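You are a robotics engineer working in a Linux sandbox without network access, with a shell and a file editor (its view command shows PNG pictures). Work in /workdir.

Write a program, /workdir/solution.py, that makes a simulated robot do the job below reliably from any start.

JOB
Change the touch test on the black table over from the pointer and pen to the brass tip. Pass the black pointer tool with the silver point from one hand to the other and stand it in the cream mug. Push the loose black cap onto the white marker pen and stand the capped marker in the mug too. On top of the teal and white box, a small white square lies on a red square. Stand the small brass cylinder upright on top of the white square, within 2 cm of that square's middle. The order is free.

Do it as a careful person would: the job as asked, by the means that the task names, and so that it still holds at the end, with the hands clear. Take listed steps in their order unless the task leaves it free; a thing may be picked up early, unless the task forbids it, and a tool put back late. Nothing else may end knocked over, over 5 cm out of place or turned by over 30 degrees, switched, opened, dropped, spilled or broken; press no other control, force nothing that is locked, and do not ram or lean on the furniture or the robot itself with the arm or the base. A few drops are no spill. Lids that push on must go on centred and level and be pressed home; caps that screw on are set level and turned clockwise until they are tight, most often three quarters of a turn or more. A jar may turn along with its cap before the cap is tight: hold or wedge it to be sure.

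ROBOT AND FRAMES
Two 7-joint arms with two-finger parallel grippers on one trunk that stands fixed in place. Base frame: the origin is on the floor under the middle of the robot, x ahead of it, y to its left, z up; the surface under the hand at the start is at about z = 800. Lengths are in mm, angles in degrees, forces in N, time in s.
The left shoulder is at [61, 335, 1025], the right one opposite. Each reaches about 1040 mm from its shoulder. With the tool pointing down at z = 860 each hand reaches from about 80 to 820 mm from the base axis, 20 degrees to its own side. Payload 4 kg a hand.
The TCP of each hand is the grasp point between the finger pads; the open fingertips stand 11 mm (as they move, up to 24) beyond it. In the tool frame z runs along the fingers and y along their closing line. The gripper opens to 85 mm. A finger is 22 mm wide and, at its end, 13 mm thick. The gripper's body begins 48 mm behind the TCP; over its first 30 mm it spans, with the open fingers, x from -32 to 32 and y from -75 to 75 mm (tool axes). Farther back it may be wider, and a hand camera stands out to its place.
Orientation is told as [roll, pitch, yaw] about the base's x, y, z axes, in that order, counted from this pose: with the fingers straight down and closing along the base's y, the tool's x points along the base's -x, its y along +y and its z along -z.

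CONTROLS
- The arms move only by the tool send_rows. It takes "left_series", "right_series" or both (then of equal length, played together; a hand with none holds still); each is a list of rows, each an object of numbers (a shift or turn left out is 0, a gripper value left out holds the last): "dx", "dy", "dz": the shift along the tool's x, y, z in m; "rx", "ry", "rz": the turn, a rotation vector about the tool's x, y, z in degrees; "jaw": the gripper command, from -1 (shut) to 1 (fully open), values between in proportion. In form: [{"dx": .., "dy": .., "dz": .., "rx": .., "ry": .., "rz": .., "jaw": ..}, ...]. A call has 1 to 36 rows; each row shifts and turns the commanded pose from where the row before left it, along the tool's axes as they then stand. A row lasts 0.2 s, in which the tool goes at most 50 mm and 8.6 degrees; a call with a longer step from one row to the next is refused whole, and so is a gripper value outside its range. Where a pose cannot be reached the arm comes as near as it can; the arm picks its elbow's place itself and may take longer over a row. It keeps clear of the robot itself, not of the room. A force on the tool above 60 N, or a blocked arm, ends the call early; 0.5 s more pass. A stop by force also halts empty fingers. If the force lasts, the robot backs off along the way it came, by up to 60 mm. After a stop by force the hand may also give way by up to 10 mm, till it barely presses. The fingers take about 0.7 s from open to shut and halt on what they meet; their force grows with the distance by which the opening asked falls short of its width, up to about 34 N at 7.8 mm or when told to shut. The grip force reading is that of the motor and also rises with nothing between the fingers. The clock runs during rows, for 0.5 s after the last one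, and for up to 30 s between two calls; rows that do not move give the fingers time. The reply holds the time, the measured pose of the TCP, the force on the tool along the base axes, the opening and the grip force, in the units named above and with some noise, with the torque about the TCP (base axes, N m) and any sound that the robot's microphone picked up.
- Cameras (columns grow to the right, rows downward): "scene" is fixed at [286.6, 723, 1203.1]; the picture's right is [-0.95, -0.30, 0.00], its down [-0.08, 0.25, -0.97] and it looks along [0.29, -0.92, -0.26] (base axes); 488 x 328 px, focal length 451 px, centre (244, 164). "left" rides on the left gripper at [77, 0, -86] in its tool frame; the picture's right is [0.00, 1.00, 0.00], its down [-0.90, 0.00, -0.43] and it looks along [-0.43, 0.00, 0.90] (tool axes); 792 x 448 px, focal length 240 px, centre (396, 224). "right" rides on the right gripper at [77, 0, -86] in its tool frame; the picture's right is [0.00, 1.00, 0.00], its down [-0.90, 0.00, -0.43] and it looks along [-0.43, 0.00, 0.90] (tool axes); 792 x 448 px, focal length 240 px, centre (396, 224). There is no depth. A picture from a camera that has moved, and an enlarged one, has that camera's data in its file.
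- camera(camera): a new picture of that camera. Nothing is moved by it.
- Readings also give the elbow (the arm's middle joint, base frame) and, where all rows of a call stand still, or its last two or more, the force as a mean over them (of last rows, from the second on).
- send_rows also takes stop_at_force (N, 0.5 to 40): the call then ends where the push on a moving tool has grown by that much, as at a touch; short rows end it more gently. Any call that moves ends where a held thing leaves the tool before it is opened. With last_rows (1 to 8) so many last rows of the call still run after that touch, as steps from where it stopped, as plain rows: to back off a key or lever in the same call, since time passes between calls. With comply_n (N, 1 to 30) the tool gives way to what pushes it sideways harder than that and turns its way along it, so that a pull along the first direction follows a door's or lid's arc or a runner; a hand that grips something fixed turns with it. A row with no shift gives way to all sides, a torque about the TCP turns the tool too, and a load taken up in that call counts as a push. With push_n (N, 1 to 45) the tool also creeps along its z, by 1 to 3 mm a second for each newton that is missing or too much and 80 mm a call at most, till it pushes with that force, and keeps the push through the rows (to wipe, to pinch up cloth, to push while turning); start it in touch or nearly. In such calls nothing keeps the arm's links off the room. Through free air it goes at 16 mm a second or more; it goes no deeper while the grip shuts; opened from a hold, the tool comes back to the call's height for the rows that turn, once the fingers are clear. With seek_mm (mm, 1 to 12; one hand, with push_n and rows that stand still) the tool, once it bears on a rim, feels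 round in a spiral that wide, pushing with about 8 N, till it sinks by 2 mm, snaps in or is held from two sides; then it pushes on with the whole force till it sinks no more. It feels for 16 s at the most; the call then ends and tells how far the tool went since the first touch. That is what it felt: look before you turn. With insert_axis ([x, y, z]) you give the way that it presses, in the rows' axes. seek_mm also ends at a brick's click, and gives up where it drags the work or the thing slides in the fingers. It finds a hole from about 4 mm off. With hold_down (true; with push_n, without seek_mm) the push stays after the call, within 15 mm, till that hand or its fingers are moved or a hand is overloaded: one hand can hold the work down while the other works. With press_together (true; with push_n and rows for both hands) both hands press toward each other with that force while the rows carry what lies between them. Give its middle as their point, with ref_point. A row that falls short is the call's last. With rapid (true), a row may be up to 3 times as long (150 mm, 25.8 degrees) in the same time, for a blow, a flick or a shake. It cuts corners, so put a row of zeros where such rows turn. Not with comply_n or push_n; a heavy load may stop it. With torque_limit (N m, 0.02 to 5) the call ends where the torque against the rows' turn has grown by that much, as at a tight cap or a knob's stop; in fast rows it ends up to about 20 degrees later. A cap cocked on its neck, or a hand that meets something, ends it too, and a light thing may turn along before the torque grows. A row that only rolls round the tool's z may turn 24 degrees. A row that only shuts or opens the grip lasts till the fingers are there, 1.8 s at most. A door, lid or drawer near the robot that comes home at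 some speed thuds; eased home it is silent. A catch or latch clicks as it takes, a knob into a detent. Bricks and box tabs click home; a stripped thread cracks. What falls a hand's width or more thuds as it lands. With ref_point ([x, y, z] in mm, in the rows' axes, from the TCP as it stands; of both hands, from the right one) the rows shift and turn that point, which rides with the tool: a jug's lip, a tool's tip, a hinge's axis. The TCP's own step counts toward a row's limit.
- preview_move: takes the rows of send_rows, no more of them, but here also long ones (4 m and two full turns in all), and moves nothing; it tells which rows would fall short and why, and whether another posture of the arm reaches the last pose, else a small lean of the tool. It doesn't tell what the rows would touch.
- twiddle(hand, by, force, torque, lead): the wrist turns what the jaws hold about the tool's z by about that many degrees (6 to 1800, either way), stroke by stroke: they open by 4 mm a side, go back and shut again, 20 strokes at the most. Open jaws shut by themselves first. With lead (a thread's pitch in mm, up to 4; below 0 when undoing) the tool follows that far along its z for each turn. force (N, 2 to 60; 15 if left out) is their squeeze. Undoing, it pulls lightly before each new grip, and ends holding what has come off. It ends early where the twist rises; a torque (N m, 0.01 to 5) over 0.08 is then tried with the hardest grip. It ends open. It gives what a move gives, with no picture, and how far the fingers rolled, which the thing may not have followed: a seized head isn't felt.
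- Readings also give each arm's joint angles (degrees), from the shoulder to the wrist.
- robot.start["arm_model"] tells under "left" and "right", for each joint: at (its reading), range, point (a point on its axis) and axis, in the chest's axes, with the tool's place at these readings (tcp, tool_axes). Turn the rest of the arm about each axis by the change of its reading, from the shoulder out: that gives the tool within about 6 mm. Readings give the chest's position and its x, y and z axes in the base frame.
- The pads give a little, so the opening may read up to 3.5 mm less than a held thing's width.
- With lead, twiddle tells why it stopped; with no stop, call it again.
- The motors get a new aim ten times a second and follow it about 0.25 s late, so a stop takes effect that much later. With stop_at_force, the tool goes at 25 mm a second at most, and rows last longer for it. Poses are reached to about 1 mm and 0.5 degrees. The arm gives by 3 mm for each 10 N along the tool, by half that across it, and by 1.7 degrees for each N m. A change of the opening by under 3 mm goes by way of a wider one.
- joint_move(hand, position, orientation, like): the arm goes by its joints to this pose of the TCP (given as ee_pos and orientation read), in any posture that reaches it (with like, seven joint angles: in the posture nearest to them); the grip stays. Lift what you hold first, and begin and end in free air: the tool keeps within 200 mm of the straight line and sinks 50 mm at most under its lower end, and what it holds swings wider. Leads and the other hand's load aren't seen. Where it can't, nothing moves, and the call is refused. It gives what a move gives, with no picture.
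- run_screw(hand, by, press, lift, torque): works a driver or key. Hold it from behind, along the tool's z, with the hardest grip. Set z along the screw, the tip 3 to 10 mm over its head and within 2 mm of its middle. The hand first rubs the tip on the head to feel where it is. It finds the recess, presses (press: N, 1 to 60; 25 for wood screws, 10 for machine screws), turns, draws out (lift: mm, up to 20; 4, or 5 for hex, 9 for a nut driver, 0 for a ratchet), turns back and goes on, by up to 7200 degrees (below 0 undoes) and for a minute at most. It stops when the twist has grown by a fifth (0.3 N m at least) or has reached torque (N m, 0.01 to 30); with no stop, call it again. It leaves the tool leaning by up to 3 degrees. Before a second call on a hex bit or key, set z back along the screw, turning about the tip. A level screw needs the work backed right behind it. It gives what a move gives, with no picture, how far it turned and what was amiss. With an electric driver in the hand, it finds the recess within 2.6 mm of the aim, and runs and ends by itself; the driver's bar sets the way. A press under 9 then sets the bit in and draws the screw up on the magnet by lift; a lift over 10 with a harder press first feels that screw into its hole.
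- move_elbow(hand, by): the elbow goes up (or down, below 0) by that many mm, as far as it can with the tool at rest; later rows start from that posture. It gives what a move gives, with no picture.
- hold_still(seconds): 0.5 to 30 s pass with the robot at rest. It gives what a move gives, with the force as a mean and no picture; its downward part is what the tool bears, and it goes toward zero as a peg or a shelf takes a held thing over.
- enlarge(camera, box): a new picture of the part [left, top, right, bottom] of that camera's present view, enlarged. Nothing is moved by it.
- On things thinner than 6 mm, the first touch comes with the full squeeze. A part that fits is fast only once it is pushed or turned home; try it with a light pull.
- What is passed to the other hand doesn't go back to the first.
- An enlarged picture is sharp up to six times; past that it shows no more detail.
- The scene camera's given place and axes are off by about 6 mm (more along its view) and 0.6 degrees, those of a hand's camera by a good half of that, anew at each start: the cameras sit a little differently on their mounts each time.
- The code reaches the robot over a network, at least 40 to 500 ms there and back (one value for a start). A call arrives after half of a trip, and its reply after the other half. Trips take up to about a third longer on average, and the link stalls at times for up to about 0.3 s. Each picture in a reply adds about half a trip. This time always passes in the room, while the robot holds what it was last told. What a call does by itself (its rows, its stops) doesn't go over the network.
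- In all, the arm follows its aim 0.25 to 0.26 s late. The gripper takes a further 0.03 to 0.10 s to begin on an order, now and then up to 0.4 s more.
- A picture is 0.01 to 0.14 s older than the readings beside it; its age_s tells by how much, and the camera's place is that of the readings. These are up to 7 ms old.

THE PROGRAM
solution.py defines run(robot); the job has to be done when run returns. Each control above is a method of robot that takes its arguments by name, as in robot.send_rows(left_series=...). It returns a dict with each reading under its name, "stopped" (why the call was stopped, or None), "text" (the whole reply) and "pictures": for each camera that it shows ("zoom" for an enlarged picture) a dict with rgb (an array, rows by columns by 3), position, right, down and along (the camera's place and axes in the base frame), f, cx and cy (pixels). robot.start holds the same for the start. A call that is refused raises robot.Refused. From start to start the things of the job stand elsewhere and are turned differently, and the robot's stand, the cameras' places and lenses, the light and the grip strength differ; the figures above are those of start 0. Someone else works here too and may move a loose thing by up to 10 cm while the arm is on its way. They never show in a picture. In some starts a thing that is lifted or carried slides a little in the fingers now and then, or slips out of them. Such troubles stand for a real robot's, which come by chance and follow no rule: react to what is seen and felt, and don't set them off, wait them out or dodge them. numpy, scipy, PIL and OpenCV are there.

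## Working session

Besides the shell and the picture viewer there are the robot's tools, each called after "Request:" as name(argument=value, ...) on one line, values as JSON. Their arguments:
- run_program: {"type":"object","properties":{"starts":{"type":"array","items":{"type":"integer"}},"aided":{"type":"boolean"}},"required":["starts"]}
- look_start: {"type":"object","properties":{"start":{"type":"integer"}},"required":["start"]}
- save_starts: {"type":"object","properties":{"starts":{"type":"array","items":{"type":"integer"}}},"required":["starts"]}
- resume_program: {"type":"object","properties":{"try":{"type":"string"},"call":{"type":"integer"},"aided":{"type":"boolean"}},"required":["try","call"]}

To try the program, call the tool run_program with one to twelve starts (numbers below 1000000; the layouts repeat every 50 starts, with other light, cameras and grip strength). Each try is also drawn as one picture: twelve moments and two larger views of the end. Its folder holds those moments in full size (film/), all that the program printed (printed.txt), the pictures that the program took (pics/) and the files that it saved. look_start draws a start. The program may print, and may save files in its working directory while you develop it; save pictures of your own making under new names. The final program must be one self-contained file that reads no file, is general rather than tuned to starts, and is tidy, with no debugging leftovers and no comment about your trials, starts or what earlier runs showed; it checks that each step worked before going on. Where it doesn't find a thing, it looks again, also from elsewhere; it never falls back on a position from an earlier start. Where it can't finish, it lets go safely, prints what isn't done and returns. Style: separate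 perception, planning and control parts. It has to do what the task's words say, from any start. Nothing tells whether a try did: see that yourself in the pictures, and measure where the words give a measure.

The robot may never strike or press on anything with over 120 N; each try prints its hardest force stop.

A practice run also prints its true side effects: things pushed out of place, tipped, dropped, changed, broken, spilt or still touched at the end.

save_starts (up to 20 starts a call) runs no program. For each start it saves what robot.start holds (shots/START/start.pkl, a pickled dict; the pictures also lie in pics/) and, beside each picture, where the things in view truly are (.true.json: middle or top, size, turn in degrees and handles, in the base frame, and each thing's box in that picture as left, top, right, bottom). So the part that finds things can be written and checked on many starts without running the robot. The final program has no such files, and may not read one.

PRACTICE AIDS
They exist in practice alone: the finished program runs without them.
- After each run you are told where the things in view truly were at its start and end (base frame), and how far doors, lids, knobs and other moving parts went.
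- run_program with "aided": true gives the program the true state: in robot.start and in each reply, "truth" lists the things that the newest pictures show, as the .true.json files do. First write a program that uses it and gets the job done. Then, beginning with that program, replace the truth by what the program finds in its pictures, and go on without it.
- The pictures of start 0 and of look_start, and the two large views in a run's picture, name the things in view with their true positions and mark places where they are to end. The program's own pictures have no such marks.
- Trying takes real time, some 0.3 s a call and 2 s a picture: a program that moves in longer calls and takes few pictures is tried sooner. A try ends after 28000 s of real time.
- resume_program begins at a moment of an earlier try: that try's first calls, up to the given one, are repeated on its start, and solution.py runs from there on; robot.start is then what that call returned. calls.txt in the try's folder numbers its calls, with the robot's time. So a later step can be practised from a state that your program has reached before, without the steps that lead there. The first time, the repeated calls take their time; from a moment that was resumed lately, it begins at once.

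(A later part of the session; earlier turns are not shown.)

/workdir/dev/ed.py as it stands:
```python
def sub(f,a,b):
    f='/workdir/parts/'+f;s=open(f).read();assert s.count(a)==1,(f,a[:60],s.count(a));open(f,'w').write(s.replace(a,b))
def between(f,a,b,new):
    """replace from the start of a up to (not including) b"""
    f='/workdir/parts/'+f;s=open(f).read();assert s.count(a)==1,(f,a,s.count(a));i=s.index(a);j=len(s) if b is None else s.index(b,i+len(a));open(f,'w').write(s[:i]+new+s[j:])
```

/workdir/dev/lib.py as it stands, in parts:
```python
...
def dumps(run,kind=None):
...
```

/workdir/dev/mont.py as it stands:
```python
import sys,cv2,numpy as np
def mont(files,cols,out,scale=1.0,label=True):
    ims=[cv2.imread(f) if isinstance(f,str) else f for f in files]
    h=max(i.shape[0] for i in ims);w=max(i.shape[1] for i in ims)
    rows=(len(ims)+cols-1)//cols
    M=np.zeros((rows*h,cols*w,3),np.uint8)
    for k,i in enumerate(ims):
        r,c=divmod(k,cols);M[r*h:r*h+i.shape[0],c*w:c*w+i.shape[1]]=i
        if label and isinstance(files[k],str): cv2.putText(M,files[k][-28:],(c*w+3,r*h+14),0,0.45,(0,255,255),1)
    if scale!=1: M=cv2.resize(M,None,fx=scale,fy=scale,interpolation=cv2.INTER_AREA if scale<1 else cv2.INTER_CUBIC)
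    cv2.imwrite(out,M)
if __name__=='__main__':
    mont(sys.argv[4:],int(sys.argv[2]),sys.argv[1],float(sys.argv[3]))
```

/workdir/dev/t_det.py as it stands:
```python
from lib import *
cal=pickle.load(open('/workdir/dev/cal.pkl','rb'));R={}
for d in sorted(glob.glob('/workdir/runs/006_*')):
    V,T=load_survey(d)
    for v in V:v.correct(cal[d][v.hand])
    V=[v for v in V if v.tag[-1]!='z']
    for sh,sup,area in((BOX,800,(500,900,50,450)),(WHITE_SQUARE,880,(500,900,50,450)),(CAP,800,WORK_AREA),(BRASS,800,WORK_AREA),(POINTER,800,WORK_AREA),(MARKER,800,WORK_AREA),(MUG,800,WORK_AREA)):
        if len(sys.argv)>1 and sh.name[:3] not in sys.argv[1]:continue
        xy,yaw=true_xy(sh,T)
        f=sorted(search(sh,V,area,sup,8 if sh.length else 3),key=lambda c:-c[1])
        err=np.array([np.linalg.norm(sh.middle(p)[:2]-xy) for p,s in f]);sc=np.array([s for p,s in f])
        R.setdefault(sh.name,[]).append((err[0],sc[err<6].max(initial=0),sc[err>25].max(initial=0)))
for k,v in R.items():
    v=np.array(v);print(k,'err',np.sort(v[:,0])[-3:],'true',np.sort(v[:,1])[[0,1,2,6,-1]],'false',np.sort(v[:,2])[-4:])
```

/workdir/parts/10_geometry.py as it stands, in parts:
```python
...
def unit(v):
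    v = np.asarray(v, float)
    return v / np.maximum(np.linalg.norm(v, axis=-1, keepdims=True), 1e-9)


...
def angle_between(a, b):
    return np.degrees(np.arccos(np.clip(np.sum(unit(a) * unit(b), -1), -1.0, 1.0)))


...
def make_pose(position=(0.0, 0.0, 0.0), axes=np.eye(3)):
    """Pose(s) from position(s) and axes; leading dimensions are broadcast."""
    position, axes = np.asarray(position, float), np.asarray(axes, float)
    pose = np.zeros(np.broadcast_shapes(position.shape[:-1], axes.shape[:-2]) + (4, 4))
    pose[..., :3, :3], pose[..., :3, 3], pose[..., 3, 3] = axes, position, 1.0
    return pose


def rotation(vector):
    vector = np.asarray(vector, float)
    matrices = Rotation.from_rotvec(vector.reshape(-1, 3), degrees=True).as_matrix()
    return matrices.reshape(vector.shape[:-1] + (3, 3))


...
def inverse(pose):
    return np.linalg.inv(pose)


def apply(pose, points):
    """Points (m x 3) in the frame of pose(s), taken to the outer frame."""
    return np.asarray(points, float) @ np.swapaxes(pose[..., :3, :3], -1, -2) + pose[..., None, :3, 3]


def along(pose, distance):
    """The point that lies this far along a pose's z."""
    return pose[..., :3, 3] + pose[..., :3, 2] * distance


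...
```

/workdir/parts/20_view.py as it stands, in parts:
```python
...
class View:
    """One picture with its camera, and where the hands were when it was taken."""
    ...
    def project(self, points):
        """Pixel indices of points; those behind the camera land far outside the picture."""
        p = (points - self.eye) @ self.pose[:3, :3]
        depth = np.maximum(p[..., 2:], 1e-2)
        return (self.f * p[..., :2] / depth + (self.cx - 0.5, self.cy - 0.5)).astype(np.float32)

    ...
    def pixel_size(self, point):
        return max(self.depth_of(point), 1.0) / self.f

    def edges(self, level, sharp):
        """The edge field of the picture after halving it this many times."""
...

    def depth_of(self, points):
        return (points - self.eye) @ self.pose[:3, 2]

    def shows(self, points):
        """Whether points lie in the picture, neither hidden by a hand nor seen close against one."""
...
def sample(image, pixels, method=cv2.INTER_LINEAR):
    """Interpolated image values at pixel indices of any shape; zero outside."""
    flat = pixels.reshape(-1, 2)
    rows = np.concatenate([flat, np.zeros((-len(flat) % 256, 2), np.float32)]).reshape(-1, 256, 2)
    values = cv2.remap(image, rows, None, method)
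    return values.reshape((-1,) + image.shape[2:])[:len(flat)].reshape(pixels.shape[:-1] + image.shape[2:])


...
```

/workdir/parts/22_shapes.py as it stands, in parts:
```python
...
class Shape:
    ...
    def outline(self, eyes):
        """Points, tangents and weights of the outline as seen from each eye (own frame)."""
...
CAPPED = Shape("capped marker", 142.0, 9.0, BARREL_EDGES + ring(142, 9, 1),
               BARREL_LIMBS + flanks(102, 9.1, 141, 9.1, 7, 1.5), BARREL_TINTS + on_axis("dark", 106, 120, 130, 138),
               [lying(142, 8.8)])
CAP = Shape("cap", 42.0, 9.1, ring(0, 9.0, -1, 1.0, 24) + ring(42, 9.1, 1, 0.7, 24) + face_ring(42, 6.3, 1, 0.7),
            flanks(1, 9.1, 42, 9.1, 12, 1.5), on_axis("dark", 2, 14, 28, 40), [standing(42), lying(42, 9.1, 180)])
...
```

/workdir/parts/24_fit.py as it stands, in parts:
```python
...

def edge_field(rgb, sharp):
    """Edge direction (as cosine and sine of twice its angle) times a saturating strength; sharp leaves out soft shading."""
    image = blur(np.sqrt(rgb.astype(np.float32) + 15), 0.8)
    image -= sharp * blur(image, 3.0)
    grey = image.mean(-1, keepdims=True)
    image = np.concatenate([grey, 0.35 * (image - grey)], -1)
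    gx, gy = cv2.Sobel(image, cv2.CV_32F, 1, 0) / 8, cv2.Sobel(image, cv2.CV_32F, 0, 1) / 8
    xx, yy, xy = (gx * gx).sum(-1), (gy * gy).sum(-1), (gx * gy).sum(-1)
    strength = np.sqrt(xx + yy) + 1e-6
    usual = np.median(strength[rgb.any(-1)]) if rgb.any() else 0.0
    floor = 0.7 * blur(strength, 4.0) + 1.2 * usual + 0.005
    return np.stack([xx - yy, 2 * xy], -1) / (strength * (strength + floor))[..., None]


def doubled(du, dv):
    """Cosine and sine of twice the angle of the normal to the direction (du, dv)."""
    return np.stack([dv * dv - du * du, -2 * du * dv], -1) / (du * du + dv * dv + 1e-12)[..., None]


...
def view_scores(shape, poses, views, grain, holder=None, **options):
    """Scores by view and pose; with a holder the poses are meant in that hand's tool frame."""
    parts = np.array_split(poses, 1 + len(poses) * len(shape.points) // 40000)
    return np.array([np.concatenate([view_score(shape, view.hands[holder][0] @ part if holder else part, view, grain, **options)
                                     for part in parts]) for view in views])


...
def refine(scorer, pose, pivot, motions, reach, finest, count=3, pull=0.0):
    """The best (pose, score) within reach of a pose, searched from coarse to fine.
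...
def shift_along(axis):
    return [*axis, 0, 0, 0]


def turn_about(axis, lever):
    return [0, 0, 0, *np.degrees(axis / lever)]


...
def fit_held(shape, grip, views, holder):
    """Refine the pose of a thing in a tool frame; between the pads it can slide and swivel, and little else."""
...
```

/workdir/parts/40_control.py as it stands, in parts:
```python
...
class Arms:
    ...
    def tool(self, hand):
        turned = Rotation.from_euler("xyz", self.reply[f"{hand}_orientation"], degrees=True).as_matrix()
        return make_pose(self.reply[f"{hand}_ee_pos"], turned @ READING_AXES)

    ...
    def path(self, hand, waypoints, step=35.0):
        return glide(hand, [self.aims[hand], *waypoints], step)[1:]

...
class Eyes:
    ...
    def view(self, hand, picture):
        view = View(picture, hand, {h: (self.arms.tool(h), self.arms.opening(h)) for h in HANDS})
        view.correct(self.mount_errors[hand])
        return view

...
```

View /workdir/dev/m1.png

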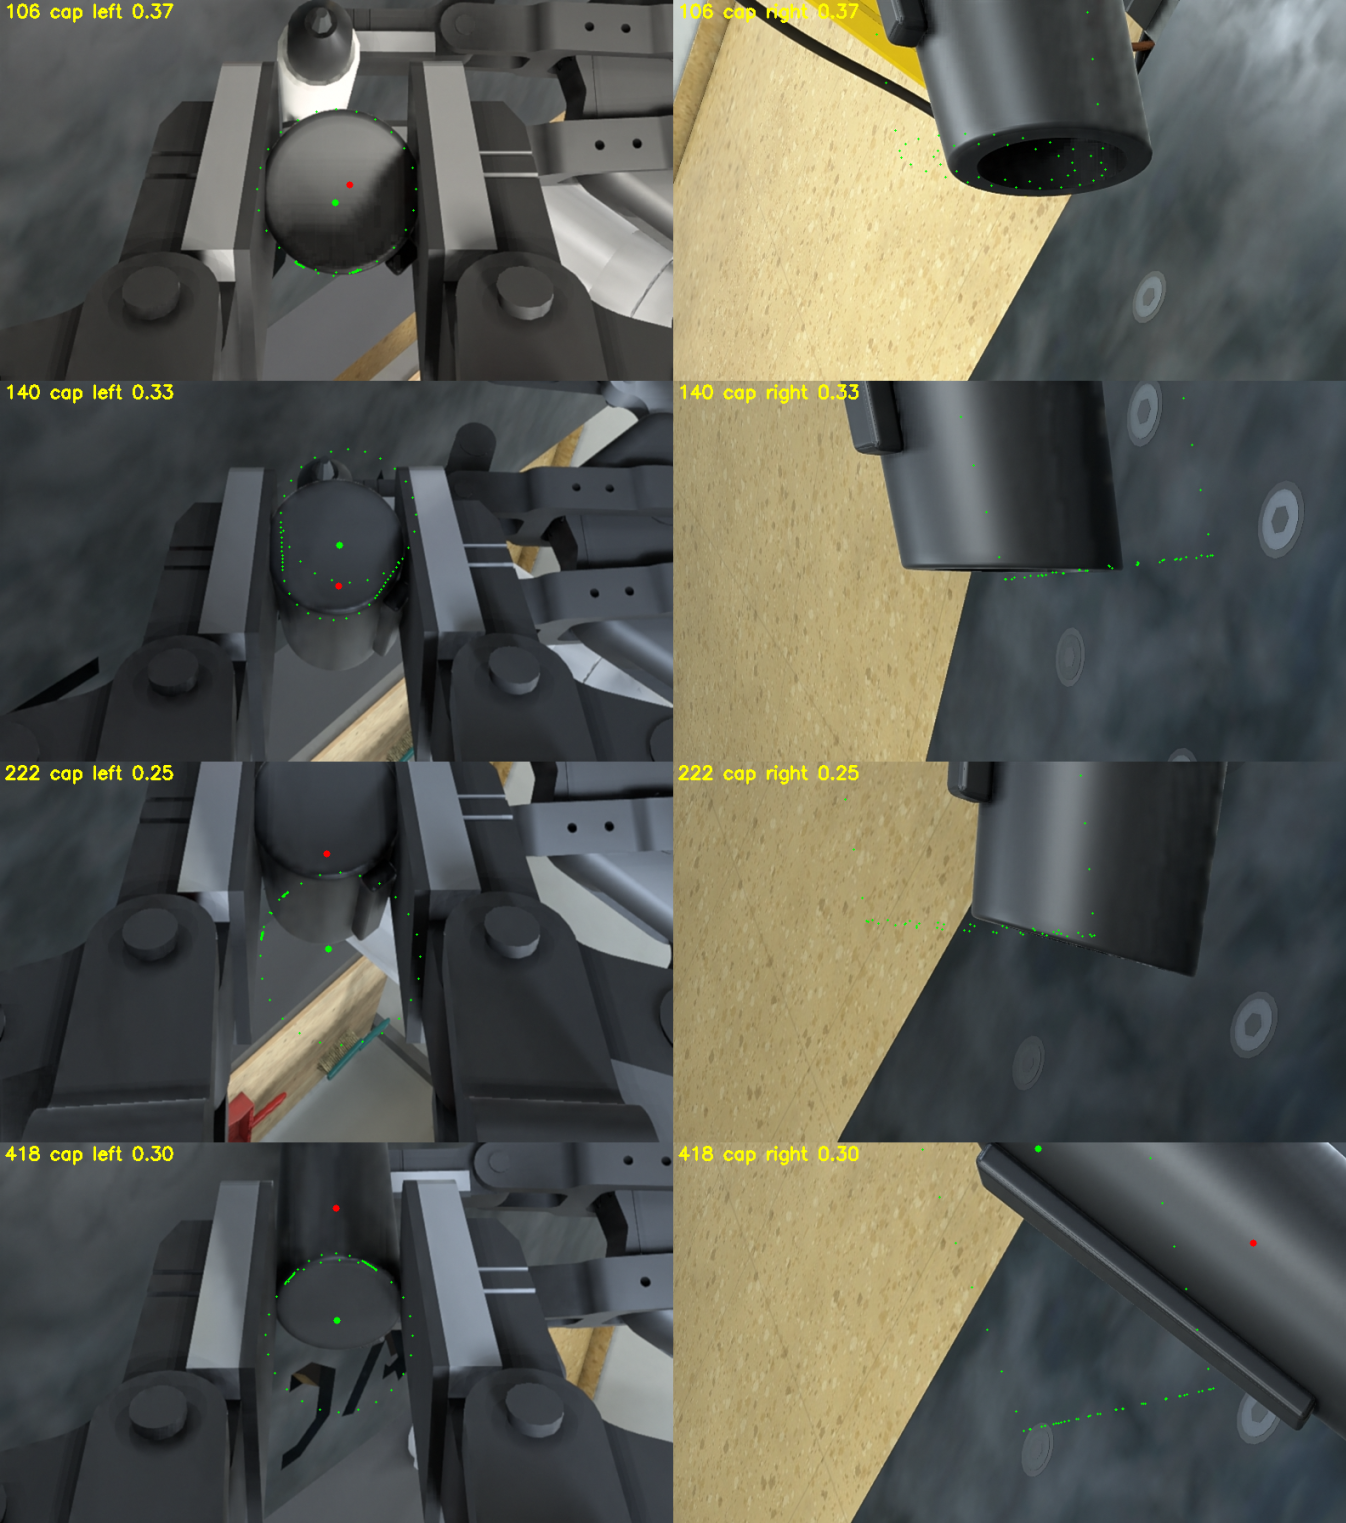

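```bash
cd /workdir/dev && cat > t_held2.py <<'E'
from lib import *
import os
runs=[os.path.basename(p[:-9]) for p in sorted(glob.glob('/workdir/runs/01[0-9]*/dump.pkl'))]
want=sys.argv[1]
D=[]
for run in runs:
    try: D+=[d for d in dumps(run,'held') if d['shape'].name==want and d['truth']]
    except Exception as e: pass
def dense(shape, grip, views, holder, faint, reach=14., count=9, pull=0.03, allv=False):
    lever = max(0.4 * shape.length, 35.0)
    free = [shift_along(X), shift_along(Z), turn_about(Y, lever)]
    slight = [shift_along(Y), turn_about(np.cross(Y, grip[:3, 2]), lever)]
    scorer = (by_all_views if allv else by_better_views)(shape, views, tinted=False, holder=holder, faint=faint)
    start = refine(scorer, grip, 15 * Z, free, reach, 0.8, count, pull=pull)[0]
    return refine(scorer, start, 15 * Z, free + slight, 1.0, 0.5, 1)
M={'old':lambda *a:fit_held(*a),'dense':lambda *a:dense(*a,False),'faint':lambda *a:dense(*a,True)}
M={k:M[k] for k in sys.argv[2].split(',')}
R=[]
for d in D:
    sh=d['shape'];t=d['truth'];tool=d['views'][0].hands[d['holder']][0]
    def err(g):
        w=tool@g;return np.linalg.norm(along(w,64.5 if sh is CAPPED else sh.length/2)-t['centre']), abs(min(angle_between(w[:3,2],Z),angle_between(w[:3,2],-Z))-min(t['tilt'],180-t['tilt']))
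    row=[]
    for k,f in M.items():
        t0=time.process_time();g,s=f(sh,d['grip'],d['views'],d['holder']);row+=[s,*err(g),time.process_time()-t0]
    R.append(row)
    if max(row[1::4])>2.2 or max(row[2::4])>3.5: print(d['run'],d['n'],np.array(row),flush=True)
R=np.array(R);print(len(R),'median',np.median(R,0),'\nmean',R.mean(0))
E
(timeout 550 python3 t_held2.py cap old,dense,faint > o1.txt 2>&1 & timeout 550 python3 t_held2.py marker old,dense > o2.txt 2>&1; wait); cat o1.txt o2.txt
```

```text
010_start13 101 [ 0.3   1.84  1.75  0.33  0.3  13.4   9.33  0.39  0.12 13.08  1.47  0.55]
011_start10 133 [0.5  2.29 2.17 0.32 0.48 1.73 0.09 0.43 0.34 1.59 0.65 0.6 ]
011_start16 102 [0.38 0.76 1.44 0.31 0.36 2.31 5.24 0.43 0.25 1.05 0.52 0.59]
011_start5 272 [ 0.45  0.4   0.94  0.3   0.44  0.47  0.94  0.44  0.25 12.42  1.6   0.6 ]
011_start9 91 [ 0.36  2.32  2.39  0.31  0.36  2.51  2.08  0.42  0.21 11.63  1.7   0.58]
012_start12 144 [ 0.43  1.97  1.09  0.33  0.44  1.89  0.02  0.48  0.3  10.98  1.62  0.66]
012_start8 99 [ 0.35  1.78  0.28  0.36  0.37  1.59  2.71  0.48  0.26 10.96  5.3   0.66]
016_start0 140 [ 0.33  6.4   6.22  0.35  0.32  6.38  6.41  0.48  0.25 17.41 11.34  0.65]
016_start0 147 [ 0.35 12.97 10.73  0.34  0.36 13.42 11.16  0.47  0.25 17.39 18.77  0.65]
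016_start0 154 [ 0.28 13.11 11.32  0.31  0.28 13.62 10.76  0.46  0.1  12.38 11.35  0.63]
016_start0 222 [ 0.25 12.59  9.89  0.36  0.25 12.92  9.77  0.49  0.12  6.46 11.38  0.65]
016_start0 355 [ 0.31  7.3   8.49  0.34  0.31  5.68  6.74  0.49  0.23 14.98  6.44  0.67]
016_start0 362 [ 0.3   7.03  6.76  0.35  0.3   6.51  7.85  0.49  0.25 17.61  7.04  0.65]
016_start0 404 [ 0.32 12.08  8.94  0.36  0.27 10.32  0.08  0.56  0.2  19.49  6.06  0.66]
016_start0 411 [ 0.32  4.04  4.12  0.36  0.33  3.81  4.24  0.49  0.19 16.53 15.24  0.64]
016_start0 418 [ 0.3  19.35 14.09  0.34  0.3  16.48 14.95  0.49  0.11 20.15 13.83  0.65]
016_start0 425 [ 0.27 19.39 19.63  0.35  0.36  3.61  4.87  0.48  0.24  1.98  6.9   0.63]
016_start11 96 [0.49 1.01 0.94 0.37 0.46 0.87 1.43 0.46 0.26 6.89 0.78 0.66]
016_start3 99 [0.4  3.52 3.22 0.38 0.39 0.43 0.44 0.5  0.26 2.4  0.3  0.63]
016_start3 106 [0.37 3.44 3.06 0.34 0.47 2.36 2.98 0.49 0.29 1.62 1.46 0.63]
016_start3 158 [0.35 3.04 2.59 0.35 0.46 1.07 0.11 0.47 0.26 4.19 0.83 0.64]
016_start3 175 [0.37 3.48 2.29 0.32 0.36 2.95 3.34 0.47 0.24 4.14 1.77 0.65]
016_start3 182 [0.4  3.55 2.31 0.33 0.4  3.55 2.31 0.47 0.24 2.99 2.31 0.65]
016_start3 312 [0.41 1.42 0.15 0.32 0.37 6.17 2.89 0.46 0.25 2.33 2.45 0.62]
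016_start4 105 [0.47 0.75 1.47 0.32 0.47 0.82 1.47 0.46 0.28 9.6  2.89 0.6 ]
016_start6 98 [0.38 0.67 4.36 0.37 0.37 0.81 4.17 0.46 0.22 9.96 2.91 0.65]
36 median [0.39 1.92 2.23 0.34 0.4  1.87 2.79 0.47 0.25 4.16 2.27 0.63] 
mean [0.39 4.42 4.1  0.34 0.39 4.17 3.75 0.47 0.24 7.32 4.31 0.63]
010_start13 103 [0.26 0.69 0.08 0.57 0.26 7.6  6.15 0.48]
011_start9 93 [ 0.1  44.39  0.96  0.48  0.11 60.23 12.46  0.49]
011_start9 135 [ 0.1  59.6   0.73  0.49  0.12 58.63  2.43  0.48]
011_start9 177 [ 0.1  59.51  0.68  0.51  0.11 45.46  6.68  0.48]
011_start9 218 [ 0.11 58.82  0.68  0.49  0.11 59.82 11.47  0.49]
011_start9 260 [ 0.1  58.81  0.03  0.49  0.11 49.81  9.71  0.48]
016_start0 142 [0.27 2.81 0.32 0.5  0.27 2.82 0.32 0.5 ]
016_start0 224 [0.24 2.13 0.3  0.54 0.23 3.85 5.58 0.51]
016_start0 357 [ 0.25  2.99  0.71  0.51  0.25  9.73 12.49  0.51]
016_start0 420 [0.31 1.19 0.86 0.55 0.32 2.74 0.67 0.53]
016_start0 427 [0.33 2.57 0.33 0.5  0.35 3.88 3.22 0.53]
016_start0 469 [0.33 1.37 0.94 0.51 0.33 2.23 1.33 0.53]
36 median [0.43 1.16 0.33 0.51 0.43 1.33 0.69 0.51] 
mean [0.37 8.85 0.48 0.52 0.38 9.23 2.35 0.5 ]
```

```bash
cd /workdir/dev && cat > t_held3.py <<'E'
from lib import *
import os
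def true_grip(d):
    sh=d['shape'];t=d['truth'];tool=d['views'][0].hands[d['holder']][0];g=d['grip']
    c=apply(inverse(tool),[t['centre']])[0]
    a0=np.degrees(np.arctan2(g[0,2],g[2,2]));best=None
    for a in np.arange(a0-45,a0+45,.5):
        R=rotation(a*Y);w=(tool[:3,:3]@R)[:,2]
        e=abs(angle_between(w,-Z if sh is CAP else Z)-t['tilt'])+.01*abs(a-a0)
        if best is None or e<best[0]:best=(e,a,R)
    return make_pose(c-best[2][:,2]*sh.length/2,best[2]),best[0]
if __name__=='__main__':
  ims=[]
  for run,ns in (('016_start0',(140,147,355)),('016_start3',(182,))):
    for d in dumps(run,'held'):
      if d['n'] not in ns:continue
      g,e=true_grip(d);sh=d['shape']
      print(run,d['n'],g[:3,3],np.degrees(np.arctan2(g[0,2],g[2,2])),round(e,1))
      for gr in (.5,1,2):print('  ',gr,view_scores(sh,np.array([g,d['fit']]),d['views'],gr,holder=d['holder'],tinted=False).T.ravel())
      for v in d['views']:
        t=v.hands[d['holder']][0]
        im=cv2.cvtColor(v.rgb,cv2.COLOR_RGB2BGR)
        p,tt,w=sh.outline(apply(inverse((t@g)[None]),[v.eye])[:,0]);P=apply(t@g,p[0][w[0]>0])
        for q,s in zip(v.project(P),v.shows(P)):
            if abs(q).max()<1e4:cv2.circle(im,tuple(q.round().astype(int).tolist()),2,(0,255,0) if s else (0,0,255),-1)
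        ims.append(im)
  mont(ims,2,'/workdir/dev/m1.png',.7)
E
python3 t_held3.py
```

```text
016_start0 140 [8.23 0.31 5.64] -55.0 0.0
   0.5 [0.03 0.41 0.4  0.26]
   1 [-0.12  0.29  0.31  0.19]
   2 [-0.15  0.29  0.14  0.19]
016_start0 147 [8.41 1.04 5.43] -54.94546612182011 0.1
   0.5 [0.14 0.45 0.5  0.21]
   1 [-0.04  0.38  0.48  0.21]
   2 [-0.12  0.38  0.43  0.21]
016_start0 355 [7.21 0.75 5.87] -55.0 0.2
   0.5 [0.05 0.27 0.39 0.22]
   1 [-0.07  0.23  0.35  0.24]
   2 [-0.14  0.23  0.11  0.24]
016_start3 182 [5.1  0.94 0.55] -38.011528442214065 0.1
   0.5 [0.18 0.25 0.61 0.2 ]
   1 [0.19 0.22 0.54 0.21]
   2 [0.12 0.22 0.46 0.21]
```

View /workdir/dev/m1.png

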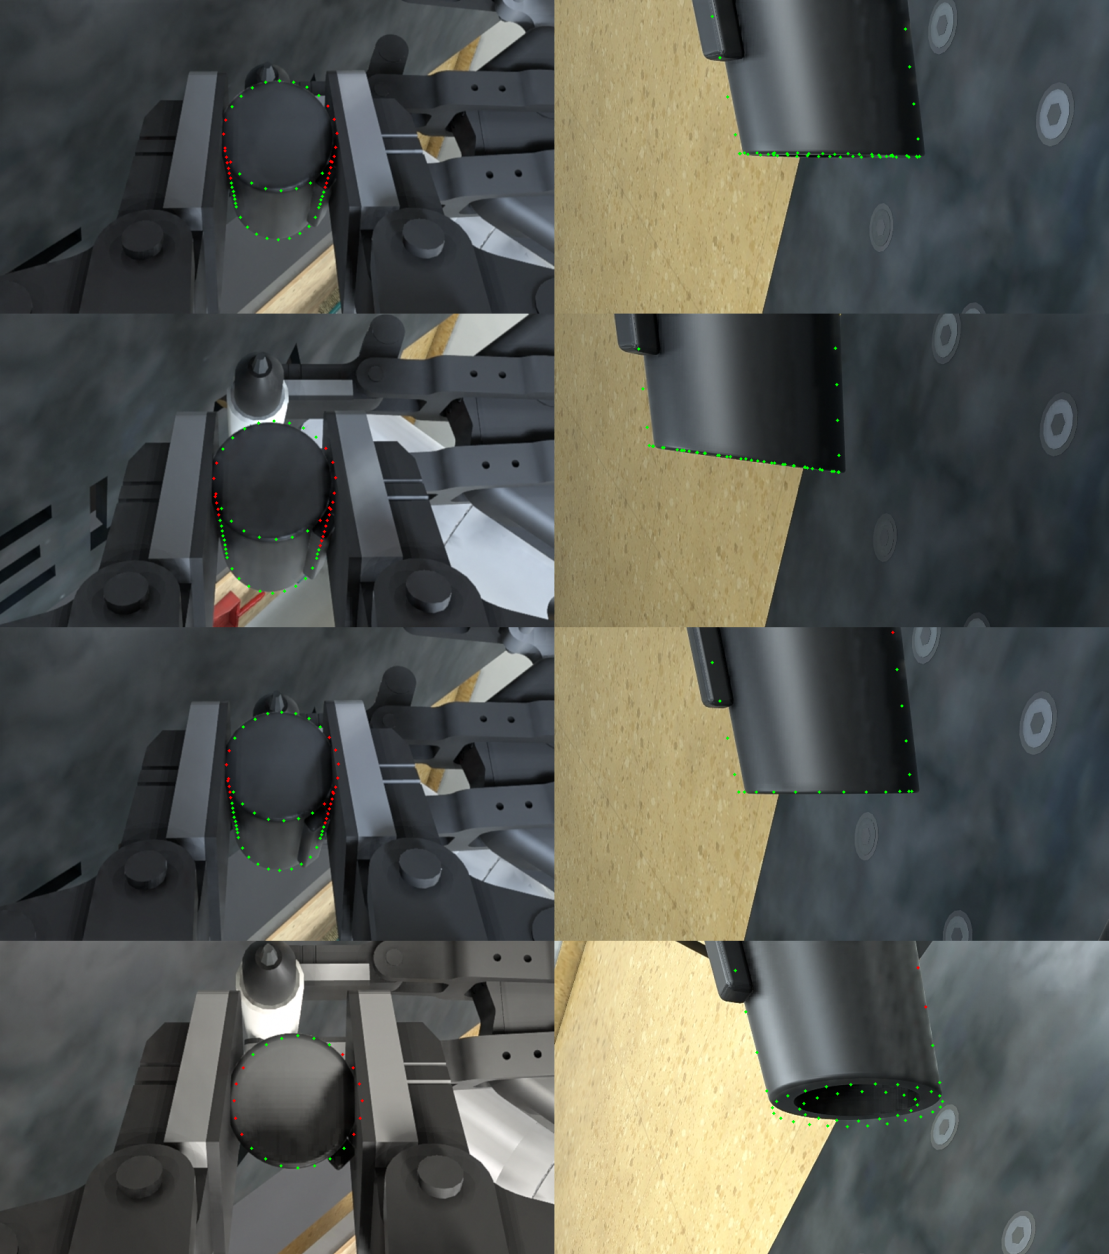

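```bash
cd /workdir/dev && cat > t_x.py <<'E'
from t_held3 import *
d=[d for d in dumps('016_start0','held') if d['n']==140][0]
g,e=true_grip(d);sh=d['shape'];v=d['views'][0];poses=(v.hands[d['holder']][0]@g)[None]
eyes = apply(inverse(poses), [v.eye]);own,tangents,weights=sh.outline(eyes[:,0]);points=apply(poses,own);pixels=v.project(points)
steps = v.project(points + 0.5 * tangents @ np.swapaxes(poses[:, :3, :3], 1, 2)) - pixels
print(v.pixel_size(points[0,0]))
ims=[]
for level in (0,1,2,3):
    E=v.edges(level,False)
    fits=np.sum(sample(E, pixels / 2 ** level) * doubled(steps[..., 0], steps[..., 1]), -1)[0]
    w=(weights*v.shows(points))[0]
    print(level,[round(float(np.sum((w*fits)[a:b])/max(np.sum(w[a:b]),1e-6)),2) for a,b in((0,24),(24,48),(48,64),(64,99))],[w[a:b].sum() for a,b in((0,24),(24,48),(48,64),(64,99))])
    m=np.linalg.norm(E,axis=-1);hsv=np.dstack([(np.degrees(np.arctan2(E[...,1],E[...,0]))%360)/2,np.full(m.shape,255),np.clip(m*300,0,255)]).astype(np.uint8)
    im=cv2.resize(cv2.cvtColor(hsv,cv2.COLOR_HSV2BGR),v.rgb.shape[1::-1],interpolation=cv2.INTER_NEAREST)
    for q,ww in zip(pixels[0],w):
        if ww:cv2.circle(im,tuple(q.round().astype(int).tolist()),2,(255,255,255),-1)
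    ims.append(im[60:400,250:550])
mont(ims,4,'/workdir/dev/m1.png',1.3)
E
python3 t_x.py
```

```text
0.11600770524365363
0 [0.22, 0.19, 0.0, 0.03] [np.float64(15.0), np.float64(6.999999999999999), np.float64(0.0), np.float64(16.5)]
1 [0.15, 0.32, 0.0, 0.02] [np.float64(15.0), np.float64(6.999999999999999), np.float64(0.0), np.float64(16.5)]
2 [0.02, 0.25, 0.0, -0.06] [np.float64(15.0), np.float64(6.999999999999999), np.float64(0.0), np.float64(16.5)]
3 [0.03, 0.0, 0.0, -0.32] [np.float64(15.0), np.float64(6.999999999999999), np.float64(0.0), np.float64(16.5)]
```

View /workdir/dev/m1.png

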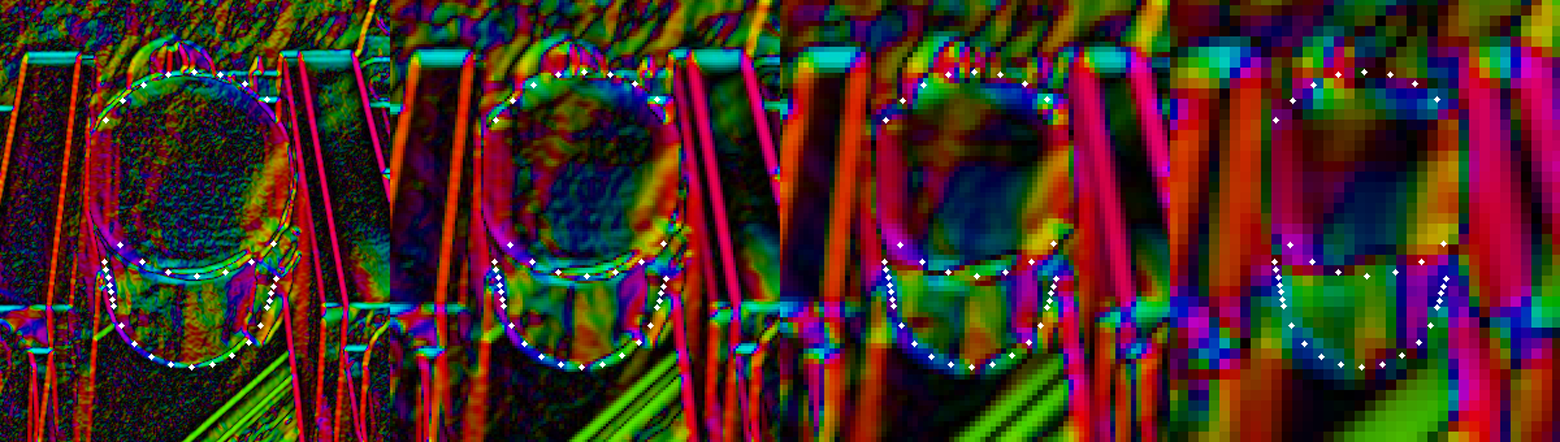

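```bash
cd /workdir/dev && cat > t_held2.py <<'E'
from lib import *
import lib,os
runs=[os.path.basename(p[:-9]) for p in sorted(glob.glob('/workdir/runs/01[0-9]*/dump.pkl'))]
want=sys.argv[1]
D=[]
for run in runs:
    if run=='011_start9' and want=='marker':continue
    try: D+=[d for d in dumps(run,'held') if d['shape'].name==want and d['truth']]
    except Exception as e: pass
C=dict(pool=0,fore=0,sharp=0,gain=1.4)
def edges(self, level, sharp):
    key=(level,sharp,C['pool'],C['sharp'])
    if key not in self._edges:
        image=self.rgb;base=max(level-C['pool'],min(level,1))
        for _ in range(base): image=cv2.pyrDown(image)
        f=edge_field(image,C['sharp'])
        for _ in range(level-base): f=cv2.pyrDown(f)*C['gain']
        self._edges[key]=f
    return self._edges[key]
View.edges=edges
def view_score(shape, poses, view, grain, tinted=True, faint=False):
    eyes = apply(inverse(poses), [view.eye])
    own, tangents, weights = shape.outline(eyes[:, 0])
    if C['fore']: weights=weights*np.linalg.norm(np.cross(tangents,unit(own-eyes)),axis=-1)
    points = apply(poses, own)
    pixels = view.project(points)
    steps = view.project(points + 0.5 * tangents @ np.swapaxes(poses[:, :3, :3], 1, 2)) - pixels
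    level = int(np.clip(np.round(np.log2(grain / view.pixel_size(points[:, 0].mean(0)))), 0, 4))
    fits = np.sum(sample(view.edges(level, faint), pixels / 2 ** level) * doubled(steps[..., 0], steps[..., 1]), -1)
    shown = weights * view.shows(points)
    return np.sum(shown * fits, -1) / np.maximum(np.sum(shown, -1), 0.6 * np.sum(weights, -1) + 1e-6)
lib.view_score=view_score
for cfg in sys.argv[2:]:
  C.update(dict(pool=0,fore=0,sharp=0,gain=1.4));C.update(eval('dict(%s)'%cfg));R=[]
  for d in D:
    sh=d['shape'];t=d['truth'];tool=d['views'][0].hands[d['holder']][0]
    for v in d['views']:v._edges={}
    def err(g):
        w=tool@g;return np.linalg.norm(along(w,64.5 if sh is CAPPED else sh.length/2)-t['centre']), abs(min(angle_between(w[:3,2],Z),angle_between(w[:3,2],-Z))-min(t['tilt'],180-t['tilt']))
    g,s=fit_held(sh,d['grip'],d['views'],d['holder']);R.append([s,*err(g)])
  R=np.array(R);print(cfg,len(R),'median',np.median(R,0),'mean',R.mean(0),'bad',(R[:,1]>2.5).sum(),(R[:,2]>4).sum(),'min good score',R[R[:,1]<2.5,0].min().round(2),flush=True)
E
(timeout 550 python3 t_held2.py cap pool=0 fore=1 pool=1,fore=1 pool=2,fore=1 pool=3,fore=1 > o1.txt 2>&1 & timeout 550 python3 t_held2.py cap sharp=1,fore=1 pool=1,fore=1,sharp=1 pool=2,fore=1,sharp=1  pool=3,fore=1,sharp=1 pool=2,sharp=1 > o2.txt 2>&1; wait); cat o1.txt o2.txt
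```

```text
pool=0 36 median [0.39 1.92 2.23] mean [0.39 4.42 4.1 ] bad 15 11 min good score 0.3
fore=1 36 median [0.36 1.71 1.63] mean [0.35 2.74 2.78] bad 9 5 min good score 0.28
pool=1,fore=1 36 median [0.5  1.38 0.82] mean [0.49 2.59 1.68] bad 5 3 min good score 0.41
pool=2,fore=1 36 median [0.53 1.43 0.84] mean [0.53 2.93 2.03] bad 6 4 min good score 0.44
pool=3,fore=1 36 median [0.53 1.43 0.84] mean [0.53 3.14 1.95] bad 7 4 min good score 0.44
sharp=1,fore=1 36 median [0.34 1.53 1.74] mean [0.33 3.66 3.29] bad 8 6 min good score 0.27
pool=1,fore=1,sharp=1 36 median [0.5  1.33 0.99] mean [0.48 2.67 2.46] bad 5 3 min good score 0.38
pool=2,fore=1,sharp=1 36 median [0.56 1.26 1.  ] mean [0.55 2.9  2.46] bad 4 3 min good score 0.36
pool=3,fore=1,sharp=1 36 median [0.56 1.08 1.  ] mean [0.55 2.   1.36] bad 3 2 min good score 0.38
pool=2,sharp=1 36 median [0.57 1.43 1.2 ] mean [0.55 2.35 2.1 ] bad 5 3 min good score 0.49
```

```bash
cd /workdir/dev && (for s in marker "capped marker"; do echo $s; timeout 280 python3 t_held2.py "$s" pool=0 pool=1,fore=1 pool=2,fore=1 pool=3,fore=1,sharp=1 pool=2,fore=1,sharp=1; done > o1.txt 2>&1 & for s in pointer "brass cylinder"; do echo $s; timeout 280 python3 t_held2.py "$s" pool=0 pool=1,fore=1 pool=2,fore=1 pool=3,fore=1,sharp=1 pool=2,fore=1,sharp=1; done > o2.txt 2>&1; wait); cat o1.txt o2.txt
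```

```text
marker
pool=0 30 median [0.45 1.06 0.31] mean [0.42 1.2  0.45] bad 3 0 min good score 0.24
pool=1,fore=1 30 median [0.42 1.08 0.53] mean [0.39 1.26 0.6 ] bad 3 0 min good score 0.26
pool=2,fore=1 30 median [0.42 1.08 0.53] mean [0.39 1.26 0.6 ] bad 3 0 min good score 0.26
pool=3,fore=1,sharp=1 30 median [0.41 1.16 0.45] mean [0.39 1.24 0.69] bad 1 0 min good score 0.25
pool=2,fore=1,sharp=1 30 median [0.41 1.16 0.45] mean [0.39 1.24 0.69] bad 1 0 min good score 0.25
capped marker
pool=0 17 median [0.52 1.51 0.51] mean [0.51 1.58 0.8 ] bad 3 0 min good score 0.35
pool=1,fore=1 17 median [0.53 1.28 0.44] mean [0.54 1.49 0.55] bad 2 0 min good score 0.46
pool=2,fore=1 17 median [0.53 1.28 0.44] mean [0.54 1.49 0.55] bad 2 0 min good score 0.46
pool=3,fore=1,sharp=1 17 median [0.5  1.84 0.55] mean [0.5  1.8  0.68] bad 3 0 min good score 0.42
pool=2,fore=1,sharp=1 17 median [0.5  1.84 0.55] mean [0.5  1.8  0.68] bad 3 0 min good score 0.42
pointer
pool=0 33 median [ 0.39  1.42 77.95] mean [ 0.38  2.   64.85] bad 5 33 min good score 0.25
pool=1,fore=1 33 median [ 0.49  1.83 78.17] mean [ 0.49  1.95 64.94] bad 8 33 min good score 0.31
pool=2,fore=1 33 median [ 0.49  1.77 78.17] mean [ 0.49  1.88 65.02] bad 7 33 min good score 0.31
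pool=3,fore=1,sharp=1 33 median [ 0.49  1.22 77.68] mean [ 0.49  1.4  64.89] bad 1 33 min good score 0.37
pool=2,fore=1,sharp=1 33 median [ 0.49  1.22 77.68] mean [ 0.49  1.42 64.81] bad 1 33 min good score 0.37
brass cylinder
pool=0 15 median [0.47 1.62 2.56] mean [0.47 1.47 2.62] bad 0 3 min good score 0.4
pool=1,fore=1 15 median [0.58 1.33 1.71] mean [0.57 1.53 1.96] bad 2 1 min good score 0.49
pool=2,fore=1 15 median [0.58 1.33 1.85] mean [0.57 1.57 2.09] bad 2 1 min good score 0.49
pool=3,fore=1,sharp=1 15 median [0.56 1.26 1.92] mean [0.54 1.23 2.06] bad 0 1 min good score 0.45
pool=2,fore=1,sharp=1 15 median [0.56 1.26 1.92] mean [0.54 1.23 2.06] bad 0 1 min good score 0.45
```

```bash
cd /workdir/dev && cat t_mug.py t_cap.py t_sq.py | head -60
```

```text
from lib import *
ims=[]
for r in sys.argv[1:]:
  for d in dumps(r,'mug'):
    out=f"{r} {d['n']} {d['shape'].name:14s}"
    for sh in (POINTER,CAPPED):
        t=time.time();p,s=fit_in_mug(sh,d['mug'],d['views'],sh is POINTER)
        out+=f" | {sh.name} {s:.2f} {[round(float(view_score(sh,p[None],v,.5)[0]),2) for v in d['views']]}"+(f" err {np.linalg.norm(along(p,64.5 if sh is CAPPED else 59)-d['truth']['centre']):.1f}" if sh is d['shape'] and d['truth'] else '')
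        if sh is POINTER: cur=[draw(v,sh,p) for v in d['views']]
        else: cur=[draw(v,sh,p,im,(0,0,255)) for v,im in zip(d['views'],cur)]
    print(out);ims+=[c[40:408,196:596] for c in cur]
mont(ims,6,'/workdir/dev/m1.png',.7)
from lib import *
import json,os
TR={'014_start14':[(447,-231,1)],'014_start53':[(381,-61,38),(429,-162,31),(437,-248,2)],'014_start7':[(484,-312,19),(554,-404,178),(526,-355,108),(615,-298,-88)]}
MOUNT=make_pose(CAMERA_PLACE,np.column_stack([(0,1,0),unit((-.9,0,-.43)),unit((-.43,0,.9))]))
for run in sys.argv[1:]:
    tr=TR[run]
    for f in sorted(glob.glob(f'/workdir/runs/{run}/pics/*[tt].png'))[10:]:
        d=json.load(open(f[:-3]+'json'));d['rgb']=cv2.imread(f)[:,:,::-1];h='left' if 'left' in f else 'right'
        v=View(d,h,{});v.hands={h:(v.pose@inverse(MOUNT),85.)}
        c=v.on_level(np.array([396,150.]),809)
        t0=time.time();F=sorted(search(CAP,[v],around(c,200)),key=lambda f:-f[1]);dt=time.time()-t0
        T=[make_pose((x,y,800))@turn(Z,a+90)@CAP.rests[1].pose for x,y,a in tr]
        p,s=best_fit([fit_resting(CAP,p,[v],8,.5) for p in T])
        e=np.array([np.linalg.norm(CAP.middle(q)-CAP.middle(p)) for q,_ in F]);sc=np.array([s for _,s in F])
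        print(run[-7:],os.path.basename(f),f'slant {angle_between(v.eye-p[:3,3],Z):.0f} off {np.abs(p[:2,3]-c[:2]).max():.0f} true {s:.2f} found {sc[e<6].max(initial=0):.2f} false {sc[e>25].max():.2f} {dt:.1f}s',flush=True)
from lib import *
cal=pickle.load(open('/workdir/dev/cal.pkl','rb'))
for d in sorted(glob.glob('/workdir/runs/006_*')):
    V,T=load_survey(d)
    for v in V:v.correct(cal[d][v.hand])
    V=[v for v in V if v.tag[-1]!='z']
    xy,yaw=true_xy(WHITE_SQUARE,T);out=d[-7:]
    for VV in [V]+[[v] for v in V if v.shows(np.array([(*xy,897.)]))[0]]:
        f=sorted(search(WHITE_SQUARE,VV,around(xy+20,150),880,3),key=lambda c:-c[1])
        err=[np.linalg.norm(p[:2,3]-xy) for p,s in f]
        out+=f' | {err[0]:.1f} {f[0][1]:.2f}/{max([s for (p,s),e in zip(f,err) if e>25]+[0]):.2f}'
    print(out)
```

```bash
cd /workdir/dev && cp -r ../parts parts_016 && cat > e1.py <<'E'
from ed import *
between('20_view.py','    def edges(self, level, sharp):','    def depth_of','''    def edges(self, level, sharp):
        """The edge field at a scale that is halved this many times; thin lines survive in it."""
        if (level, sharp) not in self._edges:
            if level > 1:
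                field = 1.4 * cv2.pyrDown(self.edges(level - 1, sharp))
            else:
                field = edge_field(cv2.pyrDown(self.rgb) if level else self.rgb, sharp)
            self._edges[level, sharp] = field
        return self._edges[level, sharp]

''')
sub('24_fit.py','''    points = apply(poses, own)
    pixels''','''    weights = weights * np.linalg.norm(np.cross(tangents, unit(own - eyes)), axis=-1)
    points = apply(poses, own)
    pixels''')
sub('24_fit.py','view.edges(level, faint)','view.edges(level, faint or SHARP)')
sub('24_fit.py','def edge_field','import os\nSHARP = os.environ.get("SHARP") == "1"\n\ndef edge_field')
E
python3 e1.py; (SHARP=0 python3 t_det.py > o1.txt 2>&1 & SHARP=1 python3 t_det.py > o2.txt 2>&1; wait); cat o1.txt; echo; cat o2.txt
```

```text
box err [1.41 2.   2.24] true [0.61 0.61 0.63 0.7  0.75] false [0.47 0.49 0.51 0.52]
white square err [1. 2. 2.] true [0.46 0.47 0.49 0.53 0.57] false [0.2  0.23 0.24 0.25]
cap err [1.41 1.41 1.41] true [0.47 0.48 0.48 0.51 0.52] false [0.34 0.34 0.36 0.37]
brass cylinder err [1.   1.   1.41] true [0.52 0.56 0.6  0.67 0.7 ] false [0.24 0.25 0.26 0.29]
pointer err [1.41 1.41 1.41] true [0.41 0.41 0.47 0.51 0.55] false [0.26 0.26 0.26 0.27]
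marker err [1.   1.41 1.41] true [0.42 0.42 0.43 0.46 0.48] false [0.23 0.26 0.26 0.28]
mug err [1.12 1.27 1.77] true [0.56 0.6  0.6  0.62 0.64] false [0.15 0.15 0.15 0.18]

box err [1.41 2.   2.24] true [0.49 0.53 0.56 0.63 0.7 ] false [0.42 0.45 0.46 0.47]
white square err [1.   1.41 2.  ] true [0.4  0.43 0.44 0.48 0.51] false [0.21 0.22 0.23 0.33]
cap err [1.41 1.41 1.41] true [0.47 0.48 0.48 0.51 0.52] false [0.34 0.34 0.36 0.37]
brass cylinder err [1. 1. 1.] true [0.5  0.55 0.55 0.63 0.66] false [0.25 0.26 0.27 0.27]
pointer err [1.   1.41 2.  ] true [0.37 0.39 0.42 0.49 0.54] false [0.28 0.28 0.28 0.29]
marker err [1.41 1.41 2.  ] true [0.39 0.4  0.4  0.44 0.47] false [0.22 0.22 0.23 0.24]
mug err [1.28 1.5  1.77] true [0.57 0.59 0.6  0.63 0.65] false [0.16 0.16 0.16 0.19]
```

```bash
cd /workdir/dev && R=$(cd ../runs; ls -d 012* 013* 016*); (SHARP=0 timeout 500 python3 t_mug.py $R > o1.txt 2>&1 & SHARP=1 timeout 500 python3 t_mug.py $R > o2.txt 2>&1; wait); paste <(sed 's/\[[^]]*\]//g; s/capped marker/M/g; s/pointer/P/g; s/  */ /g' o1.txt) <(sed 's/\[[^]]*\]//g; s/capped marker/M/g; s/pointer/P/g; s/  */ /g; s/^[^|]*|//' o2.txt)
```

```text
012_start1 63 P | P 0.17 err 9.8 | M 0.11 	 P 0.17 err 8.7 | M 0.10 
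012_start1 149 M | P 0.18 | M 0.23 err 15.3	 P 0.16 | M 0.25 err 13.7
012_start12 93 P | P 0.22 err 2.4 | M 0.11 	 P 0.16 err 1.8 | M 0.10 
012_start12 193 M | P 0.24 | M 0.25 err 1.8	 P 0.15 | M 0.21 err 5.6
012_start24 64 P | P 0.23 err 1.9 | M 0.08 	 P 0.22 err 4.1 | M 0.08 
012_start24 147 M | P 0.23 | M 0.16 err 2.3	 P 0.20 | M 0.16 err 4.2
012_start24 151 M | P 0.28 | M 0.18 err 2.3	 P 0.24 | M 0.17 err 2.0
012_start8 66 P | P 0.26 err 1.5 | M 0.09 	 P 0.21 err 1.0 | M 0.08 
012_start8 160 M | P 0.25 | M 0.30 err 2.2	 P 0.21 | M 0.28 err 1.3
016_start0 107 P | P 0.26 err 10.3 | M 0.12 	 P 0.25 err 8.9 | M 0.14 
016_start0 547 M | P 0.24 | M 0.16 err 12.7	 P 0.25 | M 0.18 err 13.6
016_start11 65 P | P 0.25 err 0.8 | M 0.12 	 P 0.28 err 1.1 | M 0.13 
016_start11 158 M | P 0.21 | M 0.32 err 1.8	 P 0.22 | M 0.27 err 3.6
016_start2 131 M | P 0.15 | M 0.41 err 1.2	 P 0.13 | M 0.40 err 2.3
016_start3 66 P | P 0.32 err 0.8 | M 0.10 	 P 0.29 err 0.8 | M 0.12 
016_start3 365 M | P 0.32 | M 0.30 err 1.8	 P 0.30 | M 0.29 err 2.6
016_start4 71 P | P 0.24 err 3.1 | M 0.11 	 P 0.25 err 2.4 | M 0.11 
016_start4 160 M | P 0.24 | M 0.39 err 1.8	 P 0.29 | M 0.37 err 2.1
016_start6 66 P | P 0.19 err 1.5 | M 0.08 	 P 0.17 err 1.7 | M 0.09 
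```

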